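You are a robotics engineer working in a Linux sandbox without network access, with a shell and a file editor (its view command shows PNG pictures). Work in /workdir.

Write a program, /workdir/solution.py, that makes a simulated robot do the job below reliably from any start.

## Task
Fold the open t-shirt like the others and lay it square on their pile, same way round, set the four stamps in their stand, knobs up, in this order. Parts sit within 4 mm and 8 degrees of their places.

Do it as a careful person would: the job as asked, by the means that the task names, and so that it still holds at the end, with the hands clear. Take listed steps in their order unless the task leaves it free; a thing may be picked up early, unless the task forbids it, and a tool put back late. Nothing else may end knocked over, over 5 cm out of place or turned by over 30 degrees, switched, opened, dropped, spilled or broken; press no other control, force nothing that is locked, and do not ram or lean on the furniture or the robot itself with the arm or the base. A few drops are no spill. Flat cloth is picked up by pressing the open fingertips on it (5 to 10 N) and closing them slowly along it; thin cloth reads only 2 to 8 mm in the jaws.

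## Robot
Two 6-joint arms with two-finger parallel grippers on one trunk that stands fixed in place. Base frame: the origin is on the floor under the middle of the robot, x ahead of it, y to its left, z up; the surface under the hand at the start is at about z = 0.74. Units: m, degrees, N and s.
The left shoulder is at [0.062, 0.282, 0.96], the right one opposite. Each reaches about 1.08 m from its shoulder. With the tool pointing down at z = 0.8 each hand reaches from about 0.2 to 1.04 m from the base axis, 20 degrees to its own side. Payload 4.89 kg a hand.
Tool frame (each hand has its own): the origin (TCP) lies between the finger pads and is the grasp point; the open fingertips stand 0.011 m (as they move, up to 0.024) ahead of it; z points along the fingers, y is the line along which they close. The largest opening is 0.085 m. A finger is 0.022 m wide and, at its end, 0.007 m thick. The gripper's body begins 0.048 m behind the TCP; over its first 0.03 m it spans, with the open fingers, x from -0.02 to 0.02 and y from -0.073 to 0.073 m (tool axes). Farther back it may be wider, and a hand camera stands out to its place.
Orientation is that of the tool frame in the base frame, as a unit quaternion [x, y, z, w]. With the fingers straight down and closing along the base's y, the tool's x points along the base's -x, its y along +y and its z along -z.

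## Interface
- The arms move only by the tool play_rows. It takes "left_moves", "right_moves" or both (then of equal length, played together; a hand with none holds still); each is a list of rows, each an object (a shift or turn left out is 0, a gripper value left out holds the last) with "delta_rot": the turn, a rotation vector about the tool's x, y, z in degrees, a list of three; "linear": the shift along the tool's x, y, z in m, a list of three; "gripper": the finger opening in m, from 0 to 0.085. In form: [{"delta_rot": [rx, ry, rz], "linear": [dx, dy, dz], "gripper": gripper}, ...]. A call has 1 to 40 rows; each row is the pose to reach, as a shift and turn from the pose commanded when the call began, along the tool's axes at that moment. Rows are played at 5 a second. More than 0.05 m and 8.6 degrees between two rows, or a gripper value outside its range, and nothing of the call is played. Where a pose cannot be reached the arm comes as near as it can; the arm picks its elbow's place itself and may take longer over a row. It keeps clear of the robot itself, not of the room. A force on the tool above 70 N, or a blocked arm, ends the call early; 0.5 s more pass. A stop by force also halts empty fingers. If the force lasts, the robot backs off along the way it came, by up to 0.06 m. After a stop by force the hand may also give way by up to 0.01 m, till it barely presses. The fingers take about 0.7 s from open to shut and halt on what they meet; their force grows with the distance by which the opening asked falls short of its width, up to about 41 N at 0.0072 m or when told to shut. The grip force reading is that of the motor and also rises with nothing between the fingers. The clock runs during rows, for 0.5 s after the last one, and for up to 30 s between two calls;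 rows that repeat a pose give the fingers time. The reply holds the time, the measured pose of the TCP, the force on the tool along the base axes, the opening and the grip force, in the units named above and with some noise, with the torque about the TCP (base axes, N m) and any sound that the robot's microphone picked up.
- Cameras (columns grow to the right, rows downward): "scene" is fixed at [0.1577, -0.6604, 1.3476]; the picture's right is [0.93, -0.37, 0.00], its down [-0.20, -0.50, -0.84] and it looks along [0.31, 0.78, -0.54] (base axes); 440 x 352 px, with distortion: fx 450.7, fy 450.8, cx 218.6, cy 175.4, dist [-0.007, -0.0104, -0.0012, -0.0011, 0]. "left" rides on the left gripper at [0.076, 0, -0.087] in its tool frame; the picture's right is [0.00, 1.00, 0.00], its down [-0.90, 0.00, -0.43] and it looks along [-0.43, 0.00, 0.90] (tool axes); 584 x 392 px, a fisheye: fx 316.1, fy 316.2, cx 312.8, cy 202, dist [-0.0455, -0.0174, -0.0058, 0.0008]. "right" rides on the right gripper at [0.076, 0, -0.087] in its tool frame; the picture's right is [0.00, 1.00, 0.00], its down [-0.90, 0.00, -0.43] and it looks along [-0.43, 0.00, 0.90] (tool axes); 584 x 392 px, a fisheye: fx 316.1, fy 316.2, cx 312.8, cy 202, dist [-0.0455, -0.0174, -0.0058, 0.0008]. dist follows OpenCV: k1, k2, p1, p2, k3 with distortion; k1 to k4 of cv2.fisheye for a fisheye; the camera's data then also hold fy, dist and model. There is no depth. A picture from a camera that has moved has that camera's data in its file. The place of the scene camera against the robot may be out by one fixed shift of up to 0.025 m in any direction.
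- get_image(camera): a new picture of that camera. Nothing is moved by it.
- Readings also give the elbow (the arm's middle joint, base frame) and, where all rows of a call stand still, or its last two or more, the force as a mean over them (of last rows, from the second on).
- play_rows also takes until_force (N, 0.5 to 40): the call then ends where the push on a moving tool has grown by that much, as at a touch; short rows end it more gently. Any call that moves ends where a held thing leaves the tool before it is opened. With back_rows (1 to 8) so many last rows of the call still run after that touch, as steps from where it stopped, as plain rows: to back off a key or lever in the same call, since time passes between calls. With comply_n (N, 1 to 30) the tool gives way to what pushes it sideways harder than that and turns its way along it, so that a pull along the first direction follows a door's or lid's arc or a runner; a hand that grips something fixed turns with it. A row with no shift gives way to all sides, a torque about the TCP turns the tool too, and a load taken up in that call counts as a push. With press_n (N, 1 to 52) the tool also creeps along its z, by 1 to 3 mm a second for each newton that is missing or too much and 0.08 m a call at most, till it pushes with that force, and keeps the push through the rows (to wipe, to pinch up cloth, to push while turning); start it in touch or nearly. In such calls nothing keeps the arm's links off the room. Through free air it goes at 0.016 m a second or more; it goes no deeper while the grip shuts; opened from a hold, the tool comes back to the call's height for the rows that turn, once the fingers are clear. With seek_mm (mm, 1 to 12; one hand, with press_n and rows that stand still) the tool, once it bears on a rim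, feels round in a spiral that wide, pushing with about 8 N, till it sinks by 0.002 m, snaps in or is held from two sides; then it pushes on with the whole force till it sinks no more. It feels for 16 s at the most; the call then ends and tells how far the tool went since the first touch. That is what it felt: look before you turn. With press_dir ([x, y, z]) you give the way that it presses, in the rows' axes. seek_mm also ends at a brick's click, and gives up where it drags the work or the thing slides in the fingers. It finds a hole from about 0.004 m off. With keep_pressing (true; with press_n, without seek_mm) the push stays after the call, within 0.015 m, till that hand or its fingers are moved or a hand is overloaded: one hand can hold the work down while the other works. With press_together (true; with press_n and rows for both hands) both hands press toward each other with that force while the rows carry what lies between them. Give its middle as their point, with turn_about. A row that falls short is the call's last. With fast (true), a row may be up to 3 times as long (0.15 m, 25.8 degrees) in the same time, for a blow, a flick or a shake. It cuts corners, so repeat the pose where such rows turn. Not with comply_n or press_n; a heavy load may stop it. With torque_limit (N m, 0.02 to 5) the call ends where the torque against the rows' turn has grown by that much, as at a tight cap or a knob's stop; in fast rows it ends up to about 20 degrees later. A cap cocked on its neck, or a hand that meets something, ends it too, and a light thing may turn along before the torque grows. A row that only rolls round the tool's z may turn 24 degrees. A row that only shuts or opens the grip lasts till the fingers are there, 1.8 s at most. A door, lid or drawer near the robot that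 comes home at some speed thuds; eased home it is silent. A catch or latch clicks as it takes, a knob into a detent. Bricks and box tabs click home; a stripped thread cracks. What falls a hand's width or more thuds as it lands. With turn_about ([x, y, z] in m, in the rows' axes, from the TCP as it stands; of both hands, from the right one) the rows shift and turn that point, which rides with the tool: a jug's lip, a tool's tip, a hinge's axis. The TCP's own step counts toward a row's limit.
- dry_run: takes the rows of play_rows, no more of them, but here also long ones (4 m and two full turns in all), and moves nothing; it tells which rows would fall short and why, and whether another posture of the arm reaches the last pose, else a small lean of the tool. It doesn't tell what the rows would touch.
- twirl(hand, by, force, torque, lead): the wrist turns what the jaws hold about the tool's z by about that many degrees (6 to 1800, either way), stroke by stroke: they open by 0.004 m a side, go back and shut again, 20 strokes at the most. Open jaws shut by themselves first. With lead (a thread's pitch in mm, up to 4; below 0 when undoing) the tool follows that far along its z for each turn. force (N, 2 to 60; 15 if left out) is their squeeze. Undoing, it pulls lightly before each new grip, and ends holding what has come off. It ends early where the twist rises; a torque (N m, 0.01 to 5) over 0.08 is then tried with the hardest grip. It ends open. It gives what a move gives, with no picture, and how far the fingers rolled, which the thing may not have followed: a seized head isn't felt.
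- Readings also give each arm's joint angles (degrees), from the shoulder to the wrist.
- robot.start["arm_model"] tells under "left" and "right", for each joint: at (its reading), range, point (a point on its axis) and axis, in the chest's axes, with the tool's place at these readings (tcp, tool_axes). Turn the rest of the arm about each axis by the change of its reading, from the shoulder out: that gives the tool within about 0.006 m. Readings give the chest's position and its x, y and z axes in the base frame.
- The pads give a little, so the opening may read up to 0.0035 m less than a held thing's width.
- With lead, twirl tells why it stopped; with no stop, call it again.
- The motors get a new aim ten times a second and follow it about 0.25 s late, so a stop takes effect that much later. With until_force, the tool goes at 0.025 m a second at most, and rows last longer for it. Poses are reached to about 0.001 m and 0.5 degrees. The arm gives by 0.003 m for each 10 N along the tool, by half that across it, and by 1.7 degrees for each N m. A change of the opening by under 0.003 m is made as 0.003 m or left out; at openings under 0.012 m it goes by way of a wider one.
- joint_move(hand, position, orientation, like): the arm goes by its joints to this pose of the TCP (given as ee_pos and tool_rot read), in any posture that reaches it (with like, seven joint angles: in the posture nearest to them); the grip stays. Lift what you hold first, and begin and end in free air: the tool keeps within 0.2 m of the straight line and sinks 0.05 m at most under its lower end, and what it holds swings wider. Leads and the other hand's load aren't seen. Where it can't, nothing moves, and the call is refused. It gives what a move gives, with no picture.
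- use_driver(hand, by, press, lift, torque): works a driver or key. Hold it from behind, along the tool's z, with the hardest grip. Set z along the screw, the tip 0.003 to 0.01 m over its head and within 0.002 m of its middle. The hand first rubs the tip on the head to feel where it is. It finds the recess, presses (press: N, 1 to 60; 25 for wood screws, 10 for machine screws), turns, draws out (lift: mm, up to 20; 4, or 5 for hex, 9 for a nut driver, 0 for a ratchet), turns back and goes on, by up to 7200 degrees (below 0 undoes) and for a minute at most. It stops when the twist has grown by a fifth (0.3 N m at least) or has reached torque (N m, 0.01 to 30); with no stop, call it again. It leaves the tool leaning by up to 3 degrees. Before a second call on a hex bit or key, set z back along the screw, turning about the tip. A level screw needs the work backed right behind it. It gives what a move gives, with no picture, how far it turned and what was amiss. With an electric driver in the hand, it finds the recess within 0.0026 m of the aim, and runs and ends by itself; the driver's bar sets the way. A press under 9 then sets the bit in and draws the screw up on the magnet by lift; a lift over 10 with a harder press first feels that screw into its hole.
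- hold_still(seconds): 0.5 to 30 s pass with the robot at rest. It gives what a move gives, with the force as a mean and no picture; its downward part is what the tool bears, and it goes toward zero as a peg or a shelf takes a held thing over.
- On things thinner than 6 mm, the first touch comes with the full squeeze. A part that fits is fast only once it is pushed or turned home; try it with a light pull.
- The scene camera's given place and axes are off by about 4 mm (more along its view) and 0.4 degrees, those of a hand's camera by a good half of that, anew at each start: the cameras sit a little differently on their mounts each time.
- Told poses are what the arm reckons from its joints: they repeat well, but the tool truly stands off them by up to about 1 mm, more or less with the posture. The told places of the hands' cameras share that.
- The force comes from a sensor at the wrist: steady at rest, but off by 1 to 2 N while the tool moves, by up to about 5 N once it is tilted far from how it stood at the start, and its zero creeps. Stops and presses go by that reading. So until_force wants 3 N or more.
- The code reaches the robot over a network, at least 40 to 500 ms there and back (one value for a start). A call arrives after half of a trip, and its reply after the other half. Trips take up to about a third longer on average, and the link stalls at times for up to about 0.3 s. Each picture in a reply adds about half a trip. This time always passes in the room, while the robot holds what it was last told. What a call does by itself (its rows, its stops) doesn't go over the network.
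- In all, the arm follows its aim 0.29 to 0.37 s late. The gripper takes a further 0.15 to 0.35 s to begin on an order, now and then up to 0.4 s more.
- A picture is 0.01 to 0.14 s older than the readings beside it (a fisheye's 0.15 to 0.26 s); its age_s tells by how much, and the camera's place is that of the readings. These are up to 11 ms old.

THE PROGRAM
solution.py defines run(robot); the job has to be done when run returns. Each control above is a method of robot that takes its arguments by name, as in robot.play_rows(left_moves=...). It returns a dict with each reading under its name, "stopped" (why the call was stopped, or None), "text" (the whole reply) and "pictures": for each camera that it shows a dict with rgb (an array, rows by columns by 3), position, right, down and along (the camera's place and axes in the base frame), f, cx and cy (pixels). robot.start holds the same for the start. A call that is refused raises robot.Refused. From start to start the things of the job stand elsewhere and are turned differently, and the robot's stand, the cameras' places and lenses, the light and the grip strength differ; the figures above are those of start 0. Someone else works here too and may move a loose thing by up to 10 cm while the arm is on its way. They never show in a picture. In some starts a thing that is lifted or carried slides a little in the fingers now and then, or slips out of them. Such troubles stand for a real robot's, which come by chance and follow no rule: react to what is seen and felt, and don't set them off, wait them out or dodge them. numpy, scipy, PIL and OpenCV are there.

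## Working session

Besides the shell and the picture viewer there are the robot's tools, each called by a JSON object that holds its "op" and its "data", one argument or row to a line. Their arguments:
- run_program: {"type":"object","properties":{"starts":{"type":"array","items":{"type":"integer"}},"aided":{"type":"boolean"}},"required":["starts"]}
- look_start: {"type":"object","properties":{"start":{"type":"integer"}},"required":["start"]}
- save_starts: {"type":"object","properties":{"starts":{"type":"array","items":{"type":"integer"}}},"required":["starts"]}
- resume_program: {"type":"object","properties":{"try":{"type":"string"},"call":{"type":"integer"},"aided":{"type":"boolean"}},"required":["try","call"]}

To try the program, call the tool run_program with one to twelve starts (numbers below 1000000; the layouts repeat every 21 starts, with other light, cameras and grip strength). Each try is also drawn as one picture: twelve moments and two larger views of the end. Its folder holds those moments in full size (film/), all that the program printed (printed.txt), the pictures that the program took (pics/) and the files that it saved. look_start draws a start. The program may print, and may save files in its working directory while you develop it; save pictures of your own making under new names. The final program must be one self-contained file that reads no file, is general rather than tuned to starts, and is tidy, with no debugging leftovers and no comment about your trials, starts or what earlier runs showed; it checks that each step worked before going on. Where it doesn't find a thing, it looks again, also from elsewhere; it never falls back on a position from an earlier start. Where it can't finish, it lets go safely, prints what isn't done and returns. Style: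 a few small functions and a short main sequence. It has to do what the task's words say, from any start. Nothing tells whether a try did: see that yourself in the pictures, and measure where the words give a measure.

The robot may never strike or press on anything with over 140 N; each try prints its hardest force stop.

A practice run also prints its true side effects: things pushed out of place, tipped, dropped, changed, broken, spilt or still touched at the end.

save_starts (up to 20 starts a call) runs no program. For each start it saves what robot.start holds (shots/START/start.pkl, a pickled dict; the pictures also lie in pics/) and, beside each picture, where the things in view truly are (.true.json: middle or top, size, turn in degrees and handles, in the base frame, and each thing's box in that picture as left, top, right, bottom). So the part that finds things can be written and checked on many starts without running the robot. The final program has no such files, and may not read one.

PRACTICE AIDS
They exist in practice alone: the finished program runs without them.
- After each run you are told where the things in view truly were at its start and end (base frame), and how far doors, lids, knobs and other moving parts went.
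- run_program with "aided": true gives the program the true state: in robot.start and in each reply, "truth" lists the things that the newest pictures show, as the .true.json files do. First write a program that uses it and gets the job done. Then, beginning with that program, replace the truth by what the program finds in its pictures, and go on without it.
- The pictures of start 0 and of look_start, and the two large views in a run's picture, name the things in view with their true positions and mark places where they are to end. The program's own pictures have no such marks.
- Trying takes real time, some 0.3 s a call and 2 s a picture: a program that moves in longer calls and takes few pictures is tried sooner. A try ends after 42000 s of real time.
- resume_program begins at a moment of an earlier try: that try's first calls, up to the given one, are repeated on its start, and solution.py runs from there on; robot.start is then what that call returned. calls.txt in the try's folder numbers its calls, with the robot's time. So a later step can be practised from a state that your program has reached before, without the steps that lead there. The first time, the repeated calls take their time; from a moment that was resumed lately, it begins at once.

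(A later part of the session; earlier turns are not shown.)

```bash
cd /workdir; cat dev/shirt.py; cat dev/v2.py; cat dev/dbg.py dev/tail.py dev/mk.sh
```

```text
# ---------------------------------------------------------------- the t-shirt

def pinch(hand, xy, facing, lean, opening, along=False):
    """Presses the open fingertips, swung by lean toward facing, on the cloth and shuts them across that way."""
    camera_on_top = abs(wrap(facing + 180 - azimuth(xy - hand.base))) < 135
    yaw = facing + 180 * camera_on_top
    if along:
        yaw, lean = min((facing + 90, facing - 90), key=lambda y: abs(wrap(y - azimuth(xy - hand.base)))), 0
    pose = in_reach(hand, xy, 0.005, yaw, lean * unit(facing), unit(yaw), 0.004 if along else 0.012)._replace(grip=opening)
    hand.travel(shifted(pose, 0.02 * UP))
    hand.go([pose])
    creep = pose.rot.apply([0, 0.003, 0])
    if along:
        creep = np.r_[-0.003 * unit(facing), 0]
    shutting = [shifted(pose, creep * share, opening * (1 - share) * (share < 0.8)) for share in (0.17, 0.34, 0.51, 0.68, 1)]
    hand.move([pose] * 4 + shutting + shutting[-1:] * 3, press_n=7, press_dir=pose.rot.inv().apply(-UP).tolist())
    say(hand, 'pinch')
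    if hand.reply[hand.side + '_grip_force'] < 12:
        hand.move([shifted(hand.aim, 0, 0)]); say(hand, 'again')
    if hand.gap < 0.0018:
        hand.move([shifted(hand.aim, 0.004 * UP, opening)] * 2)
    return 0.0018 < hand.gap < 0.015


def release(hand, opening=0.03):
    """Opens the upper finger more than the lower one and draws both back out of the cloth."""
    _, y, z = hand.aim.rot.as_matrix().T
    opened = shifted(hand.aim, 0.5 * opening * y * y[2], opening)
    hand.move([opened] * 3 + [shifted(opened, -0.035 * z)], step=0.02)


def turn_over(hand, xy, lean, rise, height):
    """Carries the pinched cloth in an arch to xy, the fingertips trailing, and lets go."""
    start = hand.aim
    end = in_reach(hand, xy, height, yaw_of(start), lean)
    shares = np.linspace(0, 1, 13)[1:]
    eased = 0.35 * (1 - np.cos(np.pi * shares)) + 0.3 * shares
    hand.move([shifted(between(start, end, e), rise * np.sin(np.pi * s) * UP) for s, e in zip(shares, eased)])
    say(hand, 'over')
    release(hand)


def fold_sleeve(hand, shirt, side):
    points, _ = outline(hand, shirt, (0.09, 0.12 * side))
    upper = points[points[:, 0] > 0]
    cuff = upper[(upper[:, 1] * side).argmax()]
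    log('cuff', cuff)
    if cuff[1] * side < 0.13:
        return True
    inset = (-0.015, -0.032 * side) if V['sa'] else (-0.019, -0.026 * side)
    if pinch(hand, shirt.at(cuff + inset), shirt.heading - 60 * side, 25, 0.03, V['sa']):
        turn_over(hand, shirt.at((V['su'], V['sv'] * side)), V['sl'] * unit(shirt.heading + 90 * side), V['H'], V['sz'])


def fold_hem_corner(hand, shirt, side):
    points, depth = outline(hand, shirt, (-0.15, 0))
    hem = points[:, 0] < -0.1
    log('hem out', (points[hem, 1] * side).max())
    if (points[hem, 1] * side).max() < 0.122:
        return True
    inner = points[hem & (depth > V['cd'])]
    corner = inner[(inner @ (-0.8, side)).argmax()]
    log('corner', corner)
    along = corner[1] * side > V['cflat']
    facing = shirt.heading - (V['cfa'] if along else 45) * side
    if pinch(hand, shirt.at(corner), facing, 15, 0.026, along):
        turn_over(hand, shirt.at((V['cu'] - 0.22, (V['cva'] if along else V['cv']) * side)), (55 if along else 45) * unit(shirt.heading + 90 * side), V['cH'], 0.025 if along else 0.03)


def extent(points):
    """Where the cloth begins and ends along its frame, and its middle across it."""
    middle = np.mean(np.percentile(points[:, 1], [3, 97]))
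    begin, end = points[abs(points[:, 1] - middle) < 0.02, 0].min(), points[:, 0].max()
    u, v = points.T
    log('extent', begin.round(3), end.round(3), middle.round(3), [(round(float(x), 2), float(v[abs(u - x) < .003].min().round(3)), float(v[abs(u - x) < .003].max().round(3))) for x in np.linspace(begin + .025, end - .04, 5)], things(H[0], 'blue t-shirt'))
    return begin, end, middle


def fold_in_half(hand, shirt):
    TAG[0] = 'strip'
    points, _ = outline(hand, shirt, (0.12, 0), (-0.14, 0))
    hem, neck, middle = extent(points)
    back = shirt.heading + 180
    across = np.mean(np.percentile(points[points[:, 0] < hem + 0.04, 1], [3, 97]))
    start, end = np.array([hem + V['hin'], across]), np.array([neck - V['short'], middle])
    if pinch(hand, shirt.at(start), back, 0, V['hop'], True):
        yaw = yaw_of(hand.aim)
        ways = [in_reach(hand, shirt.at(start + (end - start) * share), up, yaw, lean * unit(back)) for share, up, lean in V['arch']]
        if V['fast']:
            hand.read(hand.robot.play_rows(**hand.rows(ways + ways[-1:]), fast=True)); hand.aim = hand.pose; watch('apex')
        elif hand.move(ways[:3], step=0.03):
            watch('apex')
            hand.move(ways[3:], step=0.03)
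        say(hand, 'over')
        release(hand)
        return True


def survey_pile(hands, shirt):
    """The pile's frame, heading from its collar to its fold, and the height of its top, found by touch."""
    def beside_shirt(places):
        return np.linalg.norm(places - shirt.origin, axis=-1) > 0.3

    pile = locate(hands, PILE, shirt.at([(0, -0.4), (0, 0.4)]), beside_shirt)
    hand = take(hands, pile.origin)
    picture = look(hand, pile.origin)
    over = in_reach(hand, pile.origin, 0.12, azimuth(pile.origin - hand.base), np.zeros(2))._replace(grip=0)
    hand.travel(over)
    hand.settle()
    hand.move([shifted(over, -0.115 * UP)], until_force=3)
    say(hand, 'touch')
    top = hand.pose.pos[2] - 0.023
    _, pile = find(picture, PILE._replace(z=top - 0.007), pile.origin, 0.02)
    field = grid(0.14, 0.002)
    logs = colours(picture, pile.at(field), top)
    printed_end = field[(cloth(*logs) > 0.5) & (blue_dye(*logs) < 0)][:, 0].mean()
    log('pile', pile.origin, pile.heading, printed_end, top, things(hand, 'folded blue t-shirt'))
    return Frame(pile.origin, pile.heading + 180 * (printed_end < 0)), top


def grip_fold(hand, edge, heading, yaw):
    """Slips one finger under the fold's edge while the other comes down on it."""
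    inward = unit(heading)
    rot = in_reach(hand, edge, 0, yaw, V['tilt'] * inward, inward).rot
    _, y, z = rot.as_matrix().T
    y = y * np.sign(y[:2] @ inward)

    def outer_tip_at(xy, opening):
        reach = np.sqrt(0.057 ** 2 - (opening / 2 - 0.007) ** 2) - 0.033
        return Pose(np.r_[xy, TABLE + 0.001 + 0.007 * abs(y[2])] - reach * z + opening / 2 * y, rot, opening)

    start = outer_tip_at(edge - 0.003 * inward, V['gop'])
    hand.travel(shifted(start, 0.03 * UP))
    hand.go([shifted(start, 0.01 * UP), start])
    shutting = [outer_tip_at(edge + (V['adv'] * share - 0.003) * inward, V['gop'] * (1 - share)) for share in np.arange(1, 11) / 10]
    hand.move(shutting + shutting[-1:] * 2)
    say(hand, 'fold grip')
    return hand.gap > 0.002


def slip_out(hand, way):
    """Opens the upper finger alone and draws the lower one out from under the cloth."""
    y = hand.aim.rot.apply([0, 1, 0])
    y = y * np.sign(y[2])
    opened = [shifted(hand.aim, 0.5 * gap * y, gap) for gap in (0.012, 0.024, 0.036, 0.036)]
    hand.move(opened + [shifted(opened[-1], np.r_[0.05 * way, 0.004])], step=0.02)


def lay_on_pile(hand, shirt, pile, top):
    """Takes the packet by its far side, turns it over like a page and draws it on to the pile."""
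    TAG[0] = 'packet'
    points = outline(hand, shirt, (0.1, 0), z=TABLE + 0.015)[0]
    begin, end, middle = extent(points)
    toward = np.sign(shirt.local(pile.origin)[1])
    u = (begin + end) / 2 + V['gu']
    edge = shirt.at((u, -toward * (-toward * points[abs(points[:, 0] - u) < 0.01, 1]).max()))
    inward, out = shirt.heading + 90 * toward, pile.heading + 180 + 90 * toward
    yaw = min((inward + 90, inward - 90), key=lambda y: abs(wrap(y - azimuth(edge - hand.base))))
    if not grip_fold(hand, edge, inward, yaw):
        return False
    new_yaw = yaw + out - inward
    inward, out = unit(inward), unit(out)
    width, hinge, lean = 0.175 - V['adv'], edge + 0.175 * inward, V['carry']

    def at(xy, height, yaw, lean):
        return in_reach(hand, xy, height, yaw, lean, unit(yaw + 90))
    ways = [at(hinge - width * unit(a)[0] * inward, 0.01 + V['low'] * width * unit(a)[1], yaw, np.interp(a, (0, 90, 145), (V['tilt'], 0, -lean)) * inward)
            for a in (20, 45, 70, 90, 110, 130)]
    hand.move(ways[:4], step=0.025); watch('roll')
    hand.move(ways[4:], step=0.025)
    rise, line = top - TABLE, pile.at((-V['gu'], 0))
    draw = [(-0.14, V['hang'] - rise), (-0.04, V['hang2'] - rise), (V['last'] - 0.025, 0.055), (V['last'], V['ez'])]
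    ways = [at(line + s * out, rise + up, new_yaw, -lean * out) for s, up in draw]
    hand.move(ways[:2], step=0.03); say(hand, 'hang'); watch('up')
    hand.move(ways[2:], step=0.025)
    say(hand, 'laid')
    slip_out(hand, out)
    return True


def until_done(step, *arguments, tries=3):
    for _ in range(tries):
        if step(*arguments):
            return
    log('NOT DONE', step.__name__)


def fold_shirt(hands):
    shirt = locate(hands, SHIRT, [glimpse(hands[0].robot, SHIRT)])
    log('SHIRT', shirt.origin, shirt.heading)
    pile, top = survey_pile(hands, shirt)
    hand = take(hands, pile.origin); H[:] = [hand]
    for step, side in V['order']:
        step = {'s': fold_sleeve, 'h': fold_hem_corner}[step]
        until_done(step, hand, shirt, side)
    place_watcher(hands, hand, shirt)
    until_done(fold_in_half, hand, shirt)
    until_done(lay_on_pile, hand, shirt, pile, top)
    TAG[0] = 'end'
    look(hand, pile.origin); log('END', things(hand, 'blue t-shirt'), things(hand, 'folded blue t-shirt'))
    side = np.sign(pile.local(shirt.origin)[1]) * unit(pile.heading + 90)
    side = side if V['look'] else -unit(pile.heading)
    pose = Pose(np.r_[pile.origin + .22 * side, .86], orient(azimuth(side) + 180, -35 * side), OPEN)
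    if hand.reaches(pose):
        hand.travel(pose); snap(hand, 'side')


SH = [('s', 1), ('h', 1), ('s', -1), ('h', -1)]
SS = [('s', 1), ('s', -1), ('h', 1), ('h', -1)]
MID = [(.06, .04, 15), (.22, .09, 40), (.45, .125, 55), (.7, .125, 60), (.9, .08, 60), (1, .04, 55)]
MID2 = [(.06, .045, 15), (.24, .11, 40), (.48, .16, 55), (.73, .145, 60), (.92, .085, 60), (1, .04, 55)]
HIGH = [(.08, .06, 5), (.3, .16, 25), (.52, .21, 45), (.75, .18, 60), (.93, .1, 60), (1, .04, 55)]
FAST = [(.15, .09, 15), (.45, .16, 32), (.76, .13, 48), (1, .05, 55)]
V = dict(order=SH, sa=False, su=.113, sv=0, sl=50, sz=.05, H=.1, cd=.017, cflat=.138, cfa=90, cu=.02, cv=.04, cva=.035, cH=.05,
         hin=.022, hop=.03, short=.04, arch=MID, fast=False, tilt=40, gop=.07, adv=.04, ez=.012, gu=.015, low=1, carry=60, hang=.11, hang2=.11, last=.068, look=0)
S1 = dict(sa=True, sv=-.02, sz=.025, sl=55)
S2 = dict(sv=-.02, sz=.025, sl=60)
V.update({3: dict(S1, cflat=0), 9: dict(S1, su=.095, gu=.03, arch=MID2), 14: dict(S2, gu=0, hang2=.14, arch=MID2), 17: dict(cfa=55, gu=.03, arch=HIGH),
          0: dict(gu=.03, hang2=.14), 11: dict(S1, cflat=0, cfa=65, arch=MID2, adv=.05, gop=.085, tilt=45, last=.06),
          8: dict(S2, order=SS, arch=HIGH, hang=.085, hang2=.085), 1: dict(cflat=0, arch=FAST, fast=True, low=.8),
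          5: dict(S1, sv=-.035, H=.11, adv=.025, gop=.055, last=.08), 2: dict(arch=MID2, gu=.04), 6: dict(S1, order=SS, gu=.02, hang2=.13),
          18: dict(S2, cfa=70, arch=FAST, fast=True, gu=.02, carry=70)}[START])
def run(robot):
    hands = [Hand(robot, 'left'), Hand(robot, 'right')]
    fold_shirt(hands)


import os, builtins, pickle
np.set_printoptions(precision=4, suppress=True, linewidth=160)
START = int(os.getcwd().split('start')[-1]) if 'start' in os.getcwd() else -1
def log(*a):
    with open('log.txt', 'a') as f: builtins.print(*a, file=f)
_n = [0]; TAG = ['look']; H = []
def snap(hand, name):
    r = hand.robot.get_image(camera=hand.side); c = r['pictures'][hand.side]; _n[0] += 1; hand.truth = r.get('truth')
    pickle.dump((c, hand.truth), open(f'snap{_n[0]:02d}_{name}.pkl', 'wb')); return c
def say(hand, tag):
    L = hand.reply; h = hand.side
    log(tag, 't', L['t'], 'p', L[h + '_ee_pos'], 'F', L[h + '_ft_force'], 'gap', L[h + '_finger_gap'], 'gf', L[h + '_grip_force'], L['stopped'])
def things(hand, name):
    return [{k: v for k, v in t.items() if k in ("centre","yaw","tilt","corners","top_z","neck","own_corners")} for t in hand.truth or [] if t["name"] == name]

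W = []
def place_watcher(hands, hand, shirt):
    other = [h for h in hands if h is not hand][0]; d = np.sign(other.base[1]); t = shirt.at((0.12, 0))
    pose = Pose(np.r_[min(t[0] + .08, .8), t[1] + .42 * d, .95], orient(-90 * d, 52 * unit(-90 * d + 12 * -d)), OPEN)
    if other.reaches(pose): other.travel(pose); W[:] = [other]
def watch(name):
    if W: snap(W[0], 'w' + name)


_run = run
def run(robot):
    import traceback
    try: _run(robot)
    except Exception: log(traceback.format_exc()); builtins.print('EXC')
#!/bin/bash
cd /workdir/dev; cat "$@" > /workdir/solution.py; python3 -c "import ast;ast.parse(open('/workdir/solution.py').read())"
```

```bash
cd /workdir; cat dev/see.py
```

```text
# ---------------------------------------------------------------- seeing

def balanced(picture):
    """Adds the picture's log colours, taken against those of the grey table top."""
    logs = np.log(cv2.GaussianBlur(picture['rgb'].astype(np.float32), (0, 0), 0.8) + 6)
    red, green, blue = logs.transpose(2, 0, 1)
    grey = (abs(red - green) < 0.15) & (abs(blue - green + 0.07) < 0.2) & (green > 4.6) & (green < 5.5)
    return {**picture, 'logs': logs - (np.median(logs[grey], axis=0) if grey.any() else 5.2)}


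def colours(picture, points, z):
    """Log red, green and blue at these points of a level plane; nan where the camera can't see."""
    rays = np.dstack([points, np.full(points.shape[:2], z)]) - picture['position']
    x, y, depth = (rays @ picture[axis] for axis in ('right', 'down', 'along'))
    off = np.hypot(x, y) + 1e-9
    angle = np.arctan2(off, depth)
    on_hand = len(picture['dist']) == 4
    scale = angle * np.polyval([*picture['dist'][::-1], 1], angle ** 2) / off if on_hand else np.tan(angle) / off
    columns, rows = picture['cx'] + picture['f'] * x * scale, picture['cy'] + picture['fy'] * y * scale
    logs = cv2.remap(picture['logs'], columns.astype(np.float32), rows.astype(np.float32), cv2.INTER_LINEAR,
                     borderValue=(np.nan,) * 3)
    behind_fingers = on_hand & (y > 0.13 * depth) & (abs(x) > 0.29 * depth)
    logs[(angle > 0.95) | behind_fingers] = np.nan
    return logs.transpose(2, 0, 1)


def ramp(value, low, high):
    """Runs from -1 at low to 1 at high; 0 for what is unseen."""
    return np.nan_to_num(np.clip(2 * (value - low) / (high - low) - 1, -1, 1))


def blue_dye(red, green, blue):
    return ramp(np.minimum(blue - np.maximum(red, green), blue + 1.8), 0.18, 0.3)


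def cloth(*logs):
    dye = blue_dye(*logs)
    return np.where(binary_fill_holes(dye > 0.5), 1, dye)


def pale_wood(red, green, blue):
    around = cv2.blur(np.nan_to_num(red).clip(-0.5, 0.5), (len(red) // 12,) * 2)
    return np.where((blue < -1.6) & (red < -1.5), 1, ramp(red - around, -0.04, 0.08))


def brown(red, green, blue):
    return ramp(red - green - 0.05 * green.clip(-1, 0), 0.03, 0.2)


def dark(red, green, blue):
    return -np.nan_to_num(red)


def in_shirt(u, v):
    inside = np.zeros(u.shape, bool)
    for (u0, v0), (u1, v1) in zip(HALF_SHIRT, HALF_SHIRT[1:]):
        inside ^= ((v0 <= abs(v)) != (v1 <= abs(v))) & (u < u0 + (u1 - u0) * (abs(v) - v0) / (v1 - v0))
    return inside


def in_pile(u, v):
    return (abs(u) < 0.11) & (abs(v) < 0.095)


def in_stand(u, v):
    return (abs(u) < 0.116) & (abs(v) < 0.032) & (np.hypot(u % PITCH - PITCH / 2, v) > STAMP_RADIUS)


def in_disc(u, v):
    return np.hypot(u, v) < STAMP_RADIUS


SHIRT = Thing('the open t-shirt', in_shirt, 0.31, 360, cloth, TABLE + 0.004, 0.65)
PILE = Thing('the pile', in_pile, 0.17, 180, cloth, TABLE + 0.035, 0.65)
STAND = Thing('the stamp stand', in_stand, 0.14, 180, pale_wood, STAND_TOP, 0.55)
STAMP = Thing('a loose stamp', in_disc, 0.04, 1, brown, TABLE + 0.015, 0.65)
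HOLE = Thing('a hole', in_disc, 0.04, 1, dark, STAND_TOP, 0.05)


def grid(half, cell):
    steps = np.arange(-round(half / cell), round(half / cell) + 1) * cell
    return np.dstack(np.meshgrid(steps, steps, indexing='ij'))


def match(picture, thing, around, spread, headings, cell, allowed=None):
    """Score and frame of the best place for the thing: its look is inside its shape and not round it."""
    field, patch = around + grid(thing.radius + spread, cell), grid(thing.radius, cell)
    seen = thing.look(*colours(picture, field, thing.z)).astype(np.float32)
    places = field[:1 - len(patch), :1 - len(patch)] - patch[0, 0]
    best = -np.inf, Frame(around, 0)
    for heading in headings:
        mask = thing.shape(*Frame((0, 0), heading).local(patch).transpose(2, 0, 1)).astype(np.float32)
        band = cv2.dilate(mask, np.ones((2 * round(0.012 / cell) + 1,) * 2, np.uint8)) - mask
        scores = cv2.matchTemplate(seen, (mask / mask.sum() - band / band.sum()) / 2, cv2.TM_CCORR)
        if allowed:
            scores[~allowed(places)] = -1
        if scores.max() > best[0]:
            best = scores.max(), Frame(places.reshape(-1, 2)[scores.argmax()], heading)
    return best


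def find(picture, thing, around, spread, allowed=None):
    _, rough = match(picture, thing, around, spread, range(0, thing.turn, 6), 0.004, allowed)
    return match(picture, thing, rough.origin, 0.006, rough.heading + np.arange(-4, 4.1, 0.5), 0.0015)


def rim_centre(picture, thing, around):
    """Middle of a stamp or a hole from the edge round it; None where no such circle is near."""
    score, frame = match(picture, thing, around, 0.02, [0], 0.001)
    centre = frame.origin
    ways, radii = unit(np.arange(0, 360, 5)).T, STAMP_RADIUS + np.linspace(-0.006, 0.006, 61)
    for _ in range(3):
        light = np.exp(colours(picture, centre + ways[:, None] * radii[:, None], thing.z)).sum(axis=0)
        rim = radii[gaussian_filter1d(np.nan_to_num(light), 2, order=1).argmax(axis=1)]
        fit = least_squares(lambda p: ways @ p[:2] + p[2] - rim, [0, 0, np.median(rim)], loss='cauchy', f_scale=3e-4)
        centre = centre + fit.x[:2]
    log('   rim', thing.name, round(score, 2), centre, np.mean(abs(fit.fun) < 7e-4).round(2), fit.x[2].round(4))
    middle, edge = np.median(colours(picture, centre + ways * np.array([[[0.005]], [[0.02]]]), thing.z)[0], axis=1)
    is_round = np.mean(abs(fit.fun) < 7e-4) > 0.45 and abs(fit.x[2] - STAMP_RADIUS) < 0.0018
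    if is_round and score > 0.75 * thing.score and middle > edge - 0.6:
        return centre


def look(hand, xy, height=0.38):
    """A picture from above the place, or from as near there as the arm gets."""
    yaw = azimuth(xy - hand.base)
    for back in np.arange(0, 0.45, 0.04):
        rot = orient(yaw, unit(yaw) * (np.degrees(np.arctan2(back, height)) - 10))
        pose = Pose(np.r_[xy - back * unit(yaw), TABLE + height] - rot.apply(CAMERA), rot, OPEN)
        if hand.reaches(pose):
            hand.travel(pose)
            return hand.picture()
    raise Trouble(f'the {hand.side} hand gets no view of {xy.round(2)}')


def glimpse(robot, thing):
    """Where the pictures from the start suggest that the thing is."""
    found = [find(balanced(picture), thing, np.array([0.65, 0]), 0.6) for picture in robot.start['pictures'].values()]
    return max(found, key=lambda scored: scored[0])[1].origin


def sightings(hands, thing, guesses, allowed=None):
    """Places where the thing seems to be, looking from above the guesses and then from elsewhere."""
    for spot in [*guesses] + sorted(SEARCH_SPOTS, key=lambda spot: np.linalg.norm(spot - guesses[0])):
        if min(np.linalg.norm(spot - hand.base) for hand in hands) < 1:
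            score, frame = find(look(take(hands, spot), spot), thing, spot, 0.3, allowed)
            log('  sighting', thing.name, spot, round(score, 2), frame.origin, frame.heading)
            if score > 0.65 * thing.score:
                yield frame, score > thing.score and np.linalg.norm(frame.origin - spot) < 0.06


def locate(hands, thing, guesses, allowed=None):
    """The thing's frame, as seen from right above it."""
    for frame, sure in sightings(hands, thing, guesses, allowed):
        if not sure:
            score, frame = find(look(take(hands, frame.origin), frame.origin), thing, frame.origin, 0.12, allowed)
            log('  confirm', round(score, 2), frame.origin, frame.heading)
            sure = score > thing.score
        if sure:
            return frame
    raise Trouble(f'{thing.name} was not found')


def outline(hand, frame, *spots, z=TABLE + 0.008):
    """Looks at the garment from above the spots: its points in the frame, and how far each is from its edge."""
    field = grid(0.32, 0.002)
    views = [cloth(*colours(look(hand, frame.at(uv)), frame.at(field), z)) for uv in spots]
    _, parts = cv2.connectedComponents((sum(views) > 0).astype(np.uint8))
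    votes = np.bincount(parts[np.all(abs(field) < (0.22, 0.08), axis=2)], minlength=2)[1:]
    if not votes.any():
        raise Trouble('the t-shirt is no longer where it lay')
    mask = parts == 1 + votes.argmax()
    return field[mask], 0.002 * cv2.distanceTransform(mask.astype(np.uint8), cv2.DIST_L2, 5)[mask]
```

```bash
cd /workdir; cat dev/stamps.py dev/v1.py; cat dev/stages.py
```

```text
# ---------------------------------------------------------------- the stamps

NUDGES = [radius * unit(angle) for radius, step in ((0, 360), (0.0015, 60), (0.003, 30)) for angle in range(0, 360, step)]


def pinpoint(hand, thing, xy, bias, turns=(0, 50, -50, 90, -90, 120, -120, 150, -150)):
    """The middle of a stamp or hole (None if it is not there) and the yaw of this close look from right above."""
    ahead = azimuth(xy - hand.base)
    for turn in turns:
        rot = orient(ahead + turn, unit(ahead) * max(0, abs(turn) - 90) * 0.45)
        pose = Pose(np.r_[xy - rot.apply(CAMERA - (0.006, 0, 0))[:2], KNOB_TOP + 0.065], rot)
        if hand.reaches(pose):
            hand.travel(pose, clear=0.11)
            centre = rim_centre(hand.picture(), thing, xy)
            return (None if centre is None else centre - Frame((0, 0), ahead + turn).at(bias)), ahead + turn
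    return None, None


def camera_bias(hand, hole):
    """How far the camera's mounting puts close looks off: one hole, seen from two sides, has to agree."""
    looks = [pinpoint(hand, HOLE, hole, np.zeros(2), side * np.array([70, 90, 40, 120])) for side in (1, -1)]
    (first, yaw1), (second, yaw2) = looks
    if first is None or second is None:
        raise Trouble('the holes of the stand were not made out')
    return np.linalg.solve((Frame((0, 0), yaw1).axes - Frame((0, 0), yaw2).axes).T, first - second)


def pick_stamp(hand, centre):
    """Takes the stamp by its knob; gives the hand's pose from the middle of the stamp's foot, or None."""
    tips = in_reach(hand, centre, 0.023, azimuth(centre - hand.base), np.zeros(2))
    pose = shifted(tips, tips.rot.apply([0, 0, 0.012]) * (1, 1, 0), 0.06)
    hand.travel(shifted(pose, 0.03 * UP), clear=0.11)
    hand.settle()
    if hand.move([pose], until_force=8) and hand.move([shifted(pose, 0, 0)]) and holds_knob(hand):
        say(hand, 'knob')
        offset, closing = hand.pose.pos - np.r_[centre, TABLE], unit(yaw_of(hand.pose) + 90)
        return Pose(offset - np.r_[closing * (offset[:2] @ closing), 0], hand.pose.rot)
    say(hand, 'missed')
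    let_go(hand)


def holds_knob(hand):
    return 0.02 < hand.gap < 0.032


def let_go(hand):
    hand.move([shifted(hand.aim, 0, 0.055)])
    hand.move([shifted(hand.aim, 0.05 * UP)])


def lower_stamp(hand, hold, xy, floor):
    """Lowers the held stamp at xy till it bears; on a rim it lifts and tries close by. Tells if it got down."""
    turn = spin(azimuth(xy - hand.base) - yaw_of(hold))
    down = Pose(turn.apply(hold.pos) + np.r_[xy, floor], turn * hold.rot)
    hand.travel(shifted(down, 0.022 * UP), clear=0.11)
    hand.settle()
    for nudge in NUDGES:
        hand.go([shifted(down, np.r_[nudge, 0.016])])
        hand.move([shifted(down, np.r_[nudge, -0.003])], until_force=8)
        depth = hand.pose.pos[2] - down.pos[2]
        log('lowered', nudge, hand.pose.pos - down.pos, hand.gap)
        if depth < 0.004 or not holds_knob(hand):
            break
        hand.go([shifted(hand.aim, 0.005 * UP)])
        hand.settle()
    return depth < 0.004


def move_stamp(hand, stamp, hole, bias):
    """Brings the stamp to the hole, or back to where it stood if it does not go in."""
    hold = pick_stamp(hand, stamp)
    if hold is None:
        return
    try:
        hole, _ = pinpoint(hand, HOLE, hole, bias)
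        log('hole', hole, things(hand, 'stamp stand'))
        if hole is None or not lower_stamp(hand, hold, hole, HOLE_FLOOR):
            lower_stamp(hand, hold, stamp, TABLE)
    except Trouble as trouble:
        log('TROUBLE', trouble); say(hand, 'lost')
        if holds_knob(hand):
            lower_stamp(hand, hold, stamp, TABLE)
    let_go(hand)


def next_stamp(hand, stand, filled, bias):
    """The middle of a stamp that is not in the stand yet."""
    taken = list(filled)

    def loose(places):
        distances = [np.linalg.norm(places - place, axis=-1) for place in taken]
        return (np.linalg.norm(places - stand.origin, axis=-1) < 0.45) & np.all(np.greater(distances, 0.035), axis=0)

    for frame, _ in sightings([hand], STAMP, [stand.origin], loose):
        centre, _ = pinpoint(hand, STAMP, frame.origin, bias)
        if centre is not None:
            log('stamp', centre, [t for t in things(hand, 'round stamp') if np.linalg.norm(t['centre'][:2] - centre) < .03])
            return centre
        taken.append(frame.origin)
    raise Trouble('a stamp was not found')


def set_stamps(hands):
    stand = locate(hands, STAND, [glimpse(hands[0].robot, STAND)])
    hand = take(hands, stand.origin)
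    bias = camera_bias(hand, stand.at(HOLES[1]))
    log('bias', bias)
    for _ in range(12):
        stand = locate([hand], STAND, [stand.origin])
        picture, filled, free = look(hand, stand.origin), [], []
        for hole in stand.at(HOLES):
            score = brown(*colours(picture, hole + grid(0.016, 0.002), STAND_TOP + 0.01)).mean()
            log('   fill', round(score, 2))
            (filled if score > -0.3 else free).append(hole)
        if not free:
            log('END', things(hand, 'round stamp'), things(hand, 'stamp stand'))
            return
        move_stamp(hand, next_stamp(hand, stand, filled, bias), free[0], bias)
    raise Trouble('the stand is not full')

H = []
def run(robot):
    hands = [Hand(robot, 'left'), Hand(robot, 'right')]
    set_stamps(hands)
# stages.py batch starts... : ortho views of strip (2 looks), packet, hang, end (true pile drawn), side
import sys,glob,cv2,numpy as np,pickle
sys.path.insert(0,'/workdir/dev'); from cam import *
def view(c,o,head,hu,hv,z,res):
    a=np.radians(head); U=np.array([np.cos(a),np.sin(a)]); Vv=np.array([-U[1],U[0]])
    us=np.arange(-hu,hu,res); vs=np.arange(hv,-hv,-res)
    P=o+us[None,:,None]*U+vs[:,None,None]*Vv; P=np.dstack([P,np.full(P.shape[:2],z)])
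    r=P-c['position']; x,y,d=(r@np.array(c[k]) for k in('right','down','along')); off=np.hypot(x,y)+1e-9; an=np.arctan2(off,d)
    s=an*np.polyval([*c['dist'][::-1],1],an**2)/off
    return cv2.remap(c['rgb'],(c['cx']+c['f']*x*s).astype('f4'),(c['cy']+c['fy']*y*s).astype('f4'),cv2.INTER_LINEAR)
def L(f): return pickle.load(open(f,'rb'))
def gam(im): return (255*(im/255.)**.8).astype(np.uint8)
import re
rows=[]; res=.0012; Hh=int(np.ceil(.3/res))
def fit(im,w=None):
    s=Hh/im.shape[0]; im=cv2.resize(im,(w or int(im.shape[1]*s),Hh),interpolation=cv2.INTER_AREA); return im
def grid(im,hu,vs=(),us=()):
    for v in vs: y=int((.15-v)/res); im[y,::4]=(255,255,0)
    for u in us: x=int((hu+u)/res); im[::4,x]=(255,255,0)
    return im
for s in sys.argv[2:]:
    d=f'/workdir/runs/{sys.argv[1]}_start{s}'; lg=open(d+'/log.txt').read()
    m=re.search(r'^SHIRT \[\s*(\S+)\s+(\S+)\s*\] (\S+)',lg,re.M) or re.search(r'sighting the open t-shirt \[.*?\] \S+ \[\s*(\S+)\s+(\S+)\s*\] (\S+)',lg)
    o=np.array([float(m[1]),float(m[2].strip(']'))]); head=float(m[3]); a=np.radians(head); U=np.array([np.cos(a),np.sin(a)])
    F=lambda t:sorted(glob.glob(f'{d}/snap*_{t}.pkl'))
    blank=lambda w:np.zeros((Hh,w,3),np.uint8); r=[]
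    st=F('strip')
    if len(st)>1:
        A,B=(view(L(f)[0],o,head,.26,.15,.748,res) for f in st[:2]); k=A.shape[1]//2; A[:,:k]=B[:,:k]; r.append(fit(grid(gam(A),.26,(-.0945,.0945),(-.22,0)),433))
    else: r.append(blank(433))
    def wv(t):
        f=F('w'+t); return fit(gam(L(f[0])[0]['rgb'][::-1,::-1][110:370,140:420]),270) if f else blank(270)
    if F('wapex'): r.append(wv('apex'))
    pk=F('packet'); r.append(fit(grid(gam(view(L(pk[0])[0],o+.1*U,head,.17,.15,.755,res)),.17,(-.0945,.0945),(-.1,)),283) if pk else blank(283))
    if F('wapex'): r+=[wv('roll'),wv('up')]
    else: h=F('hang'); r.append(fit(gam(L(h[-1])[0]['rgb']),372) if h else blank(372))
    e=F('end')
    if e:
        c,tr=L(e[-1]); p=[t for t in tr or [] if t['name']=='folded blue t-shirt']
        if p: p=max(p,key=lambda t:t['centre'][2]); po,ph=np.array(p['centre'][:2]),p['yaw']+90
        else: m=re.search(r'^pile \[\s*(\S+)\s+(\S+)\s*\] (\S+)',lg,re.M); po,ph=np.array([float(m[1]),float(m[2])]),float(m[3])
        if np.cos(np.radians(ph-head))<0: ph+=180
        r.append(fit(grid(gam(view(c,po,ph,.17,.15,.797,res)),.17,(-.0945,.0945),(-.1145,.1145)),283))
    else: r.append(blank(283))
    sd=F('side'); r.append(fit(gam(L(sd[-1])[0]['rgb'][::-1,::-1][40:300,130:430]),210) if sd else blank(210))
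    im=np.hstack(r); cv2.putText(im,s,(4,18),0,.6,(255,0,0),2); rows.append(im)
Wd=max(r.shape[1] for r in rows); rows=[cv2.copyMakeBorder(r,0,0,0,Wd-r.shape[1],0) for r in rows]
cv2.imwrite('/workdir/out/m.png',np.vstack(rows)[...,::-1])
```

```bash
cd /workdir; python3 dev/stages.py 020 3 9 14 17 0 11; cp out/m.png out/m1.png; python3 dev/stages.py 020 8 1 5 2 6 18; cp out/m.png out/m2.png; grep -h again runs/020_start*/log.txt | head -30
```

```text
again t 130.8 p [0.348, -0.3995, 0.7667] F [0.9, 0.9, 7.1] gap 0.0024 gf 8.6 None
again t 46.5 p [0.6855, 0.0102, 0.7688] F [-0.4, 0.9, 7.6] gap 0.0037 gf 9.6 None
again t 74.5 p [0.9205, 0.1195, 0.7669] F [-1.0, 0.8, 7.2] gap 0.0028 gf 3.7 None
again t 70.7 p [0.6114, -0.1406, 0.7673] F [-0.3, -1.1, 7.9] gap 0.0053 gf 6.7 None
again t 114.9 p [0.9052, 0.2491, 0.7659] F [0.0, -2.0, 7.2] gap 0.0012 gf 10.9 None
again t 142.0 p [0.2974, -0.2637, 0.767] F [-0.5, 0.4, 5.0] gap 0.0028 gf 9.1 None
```

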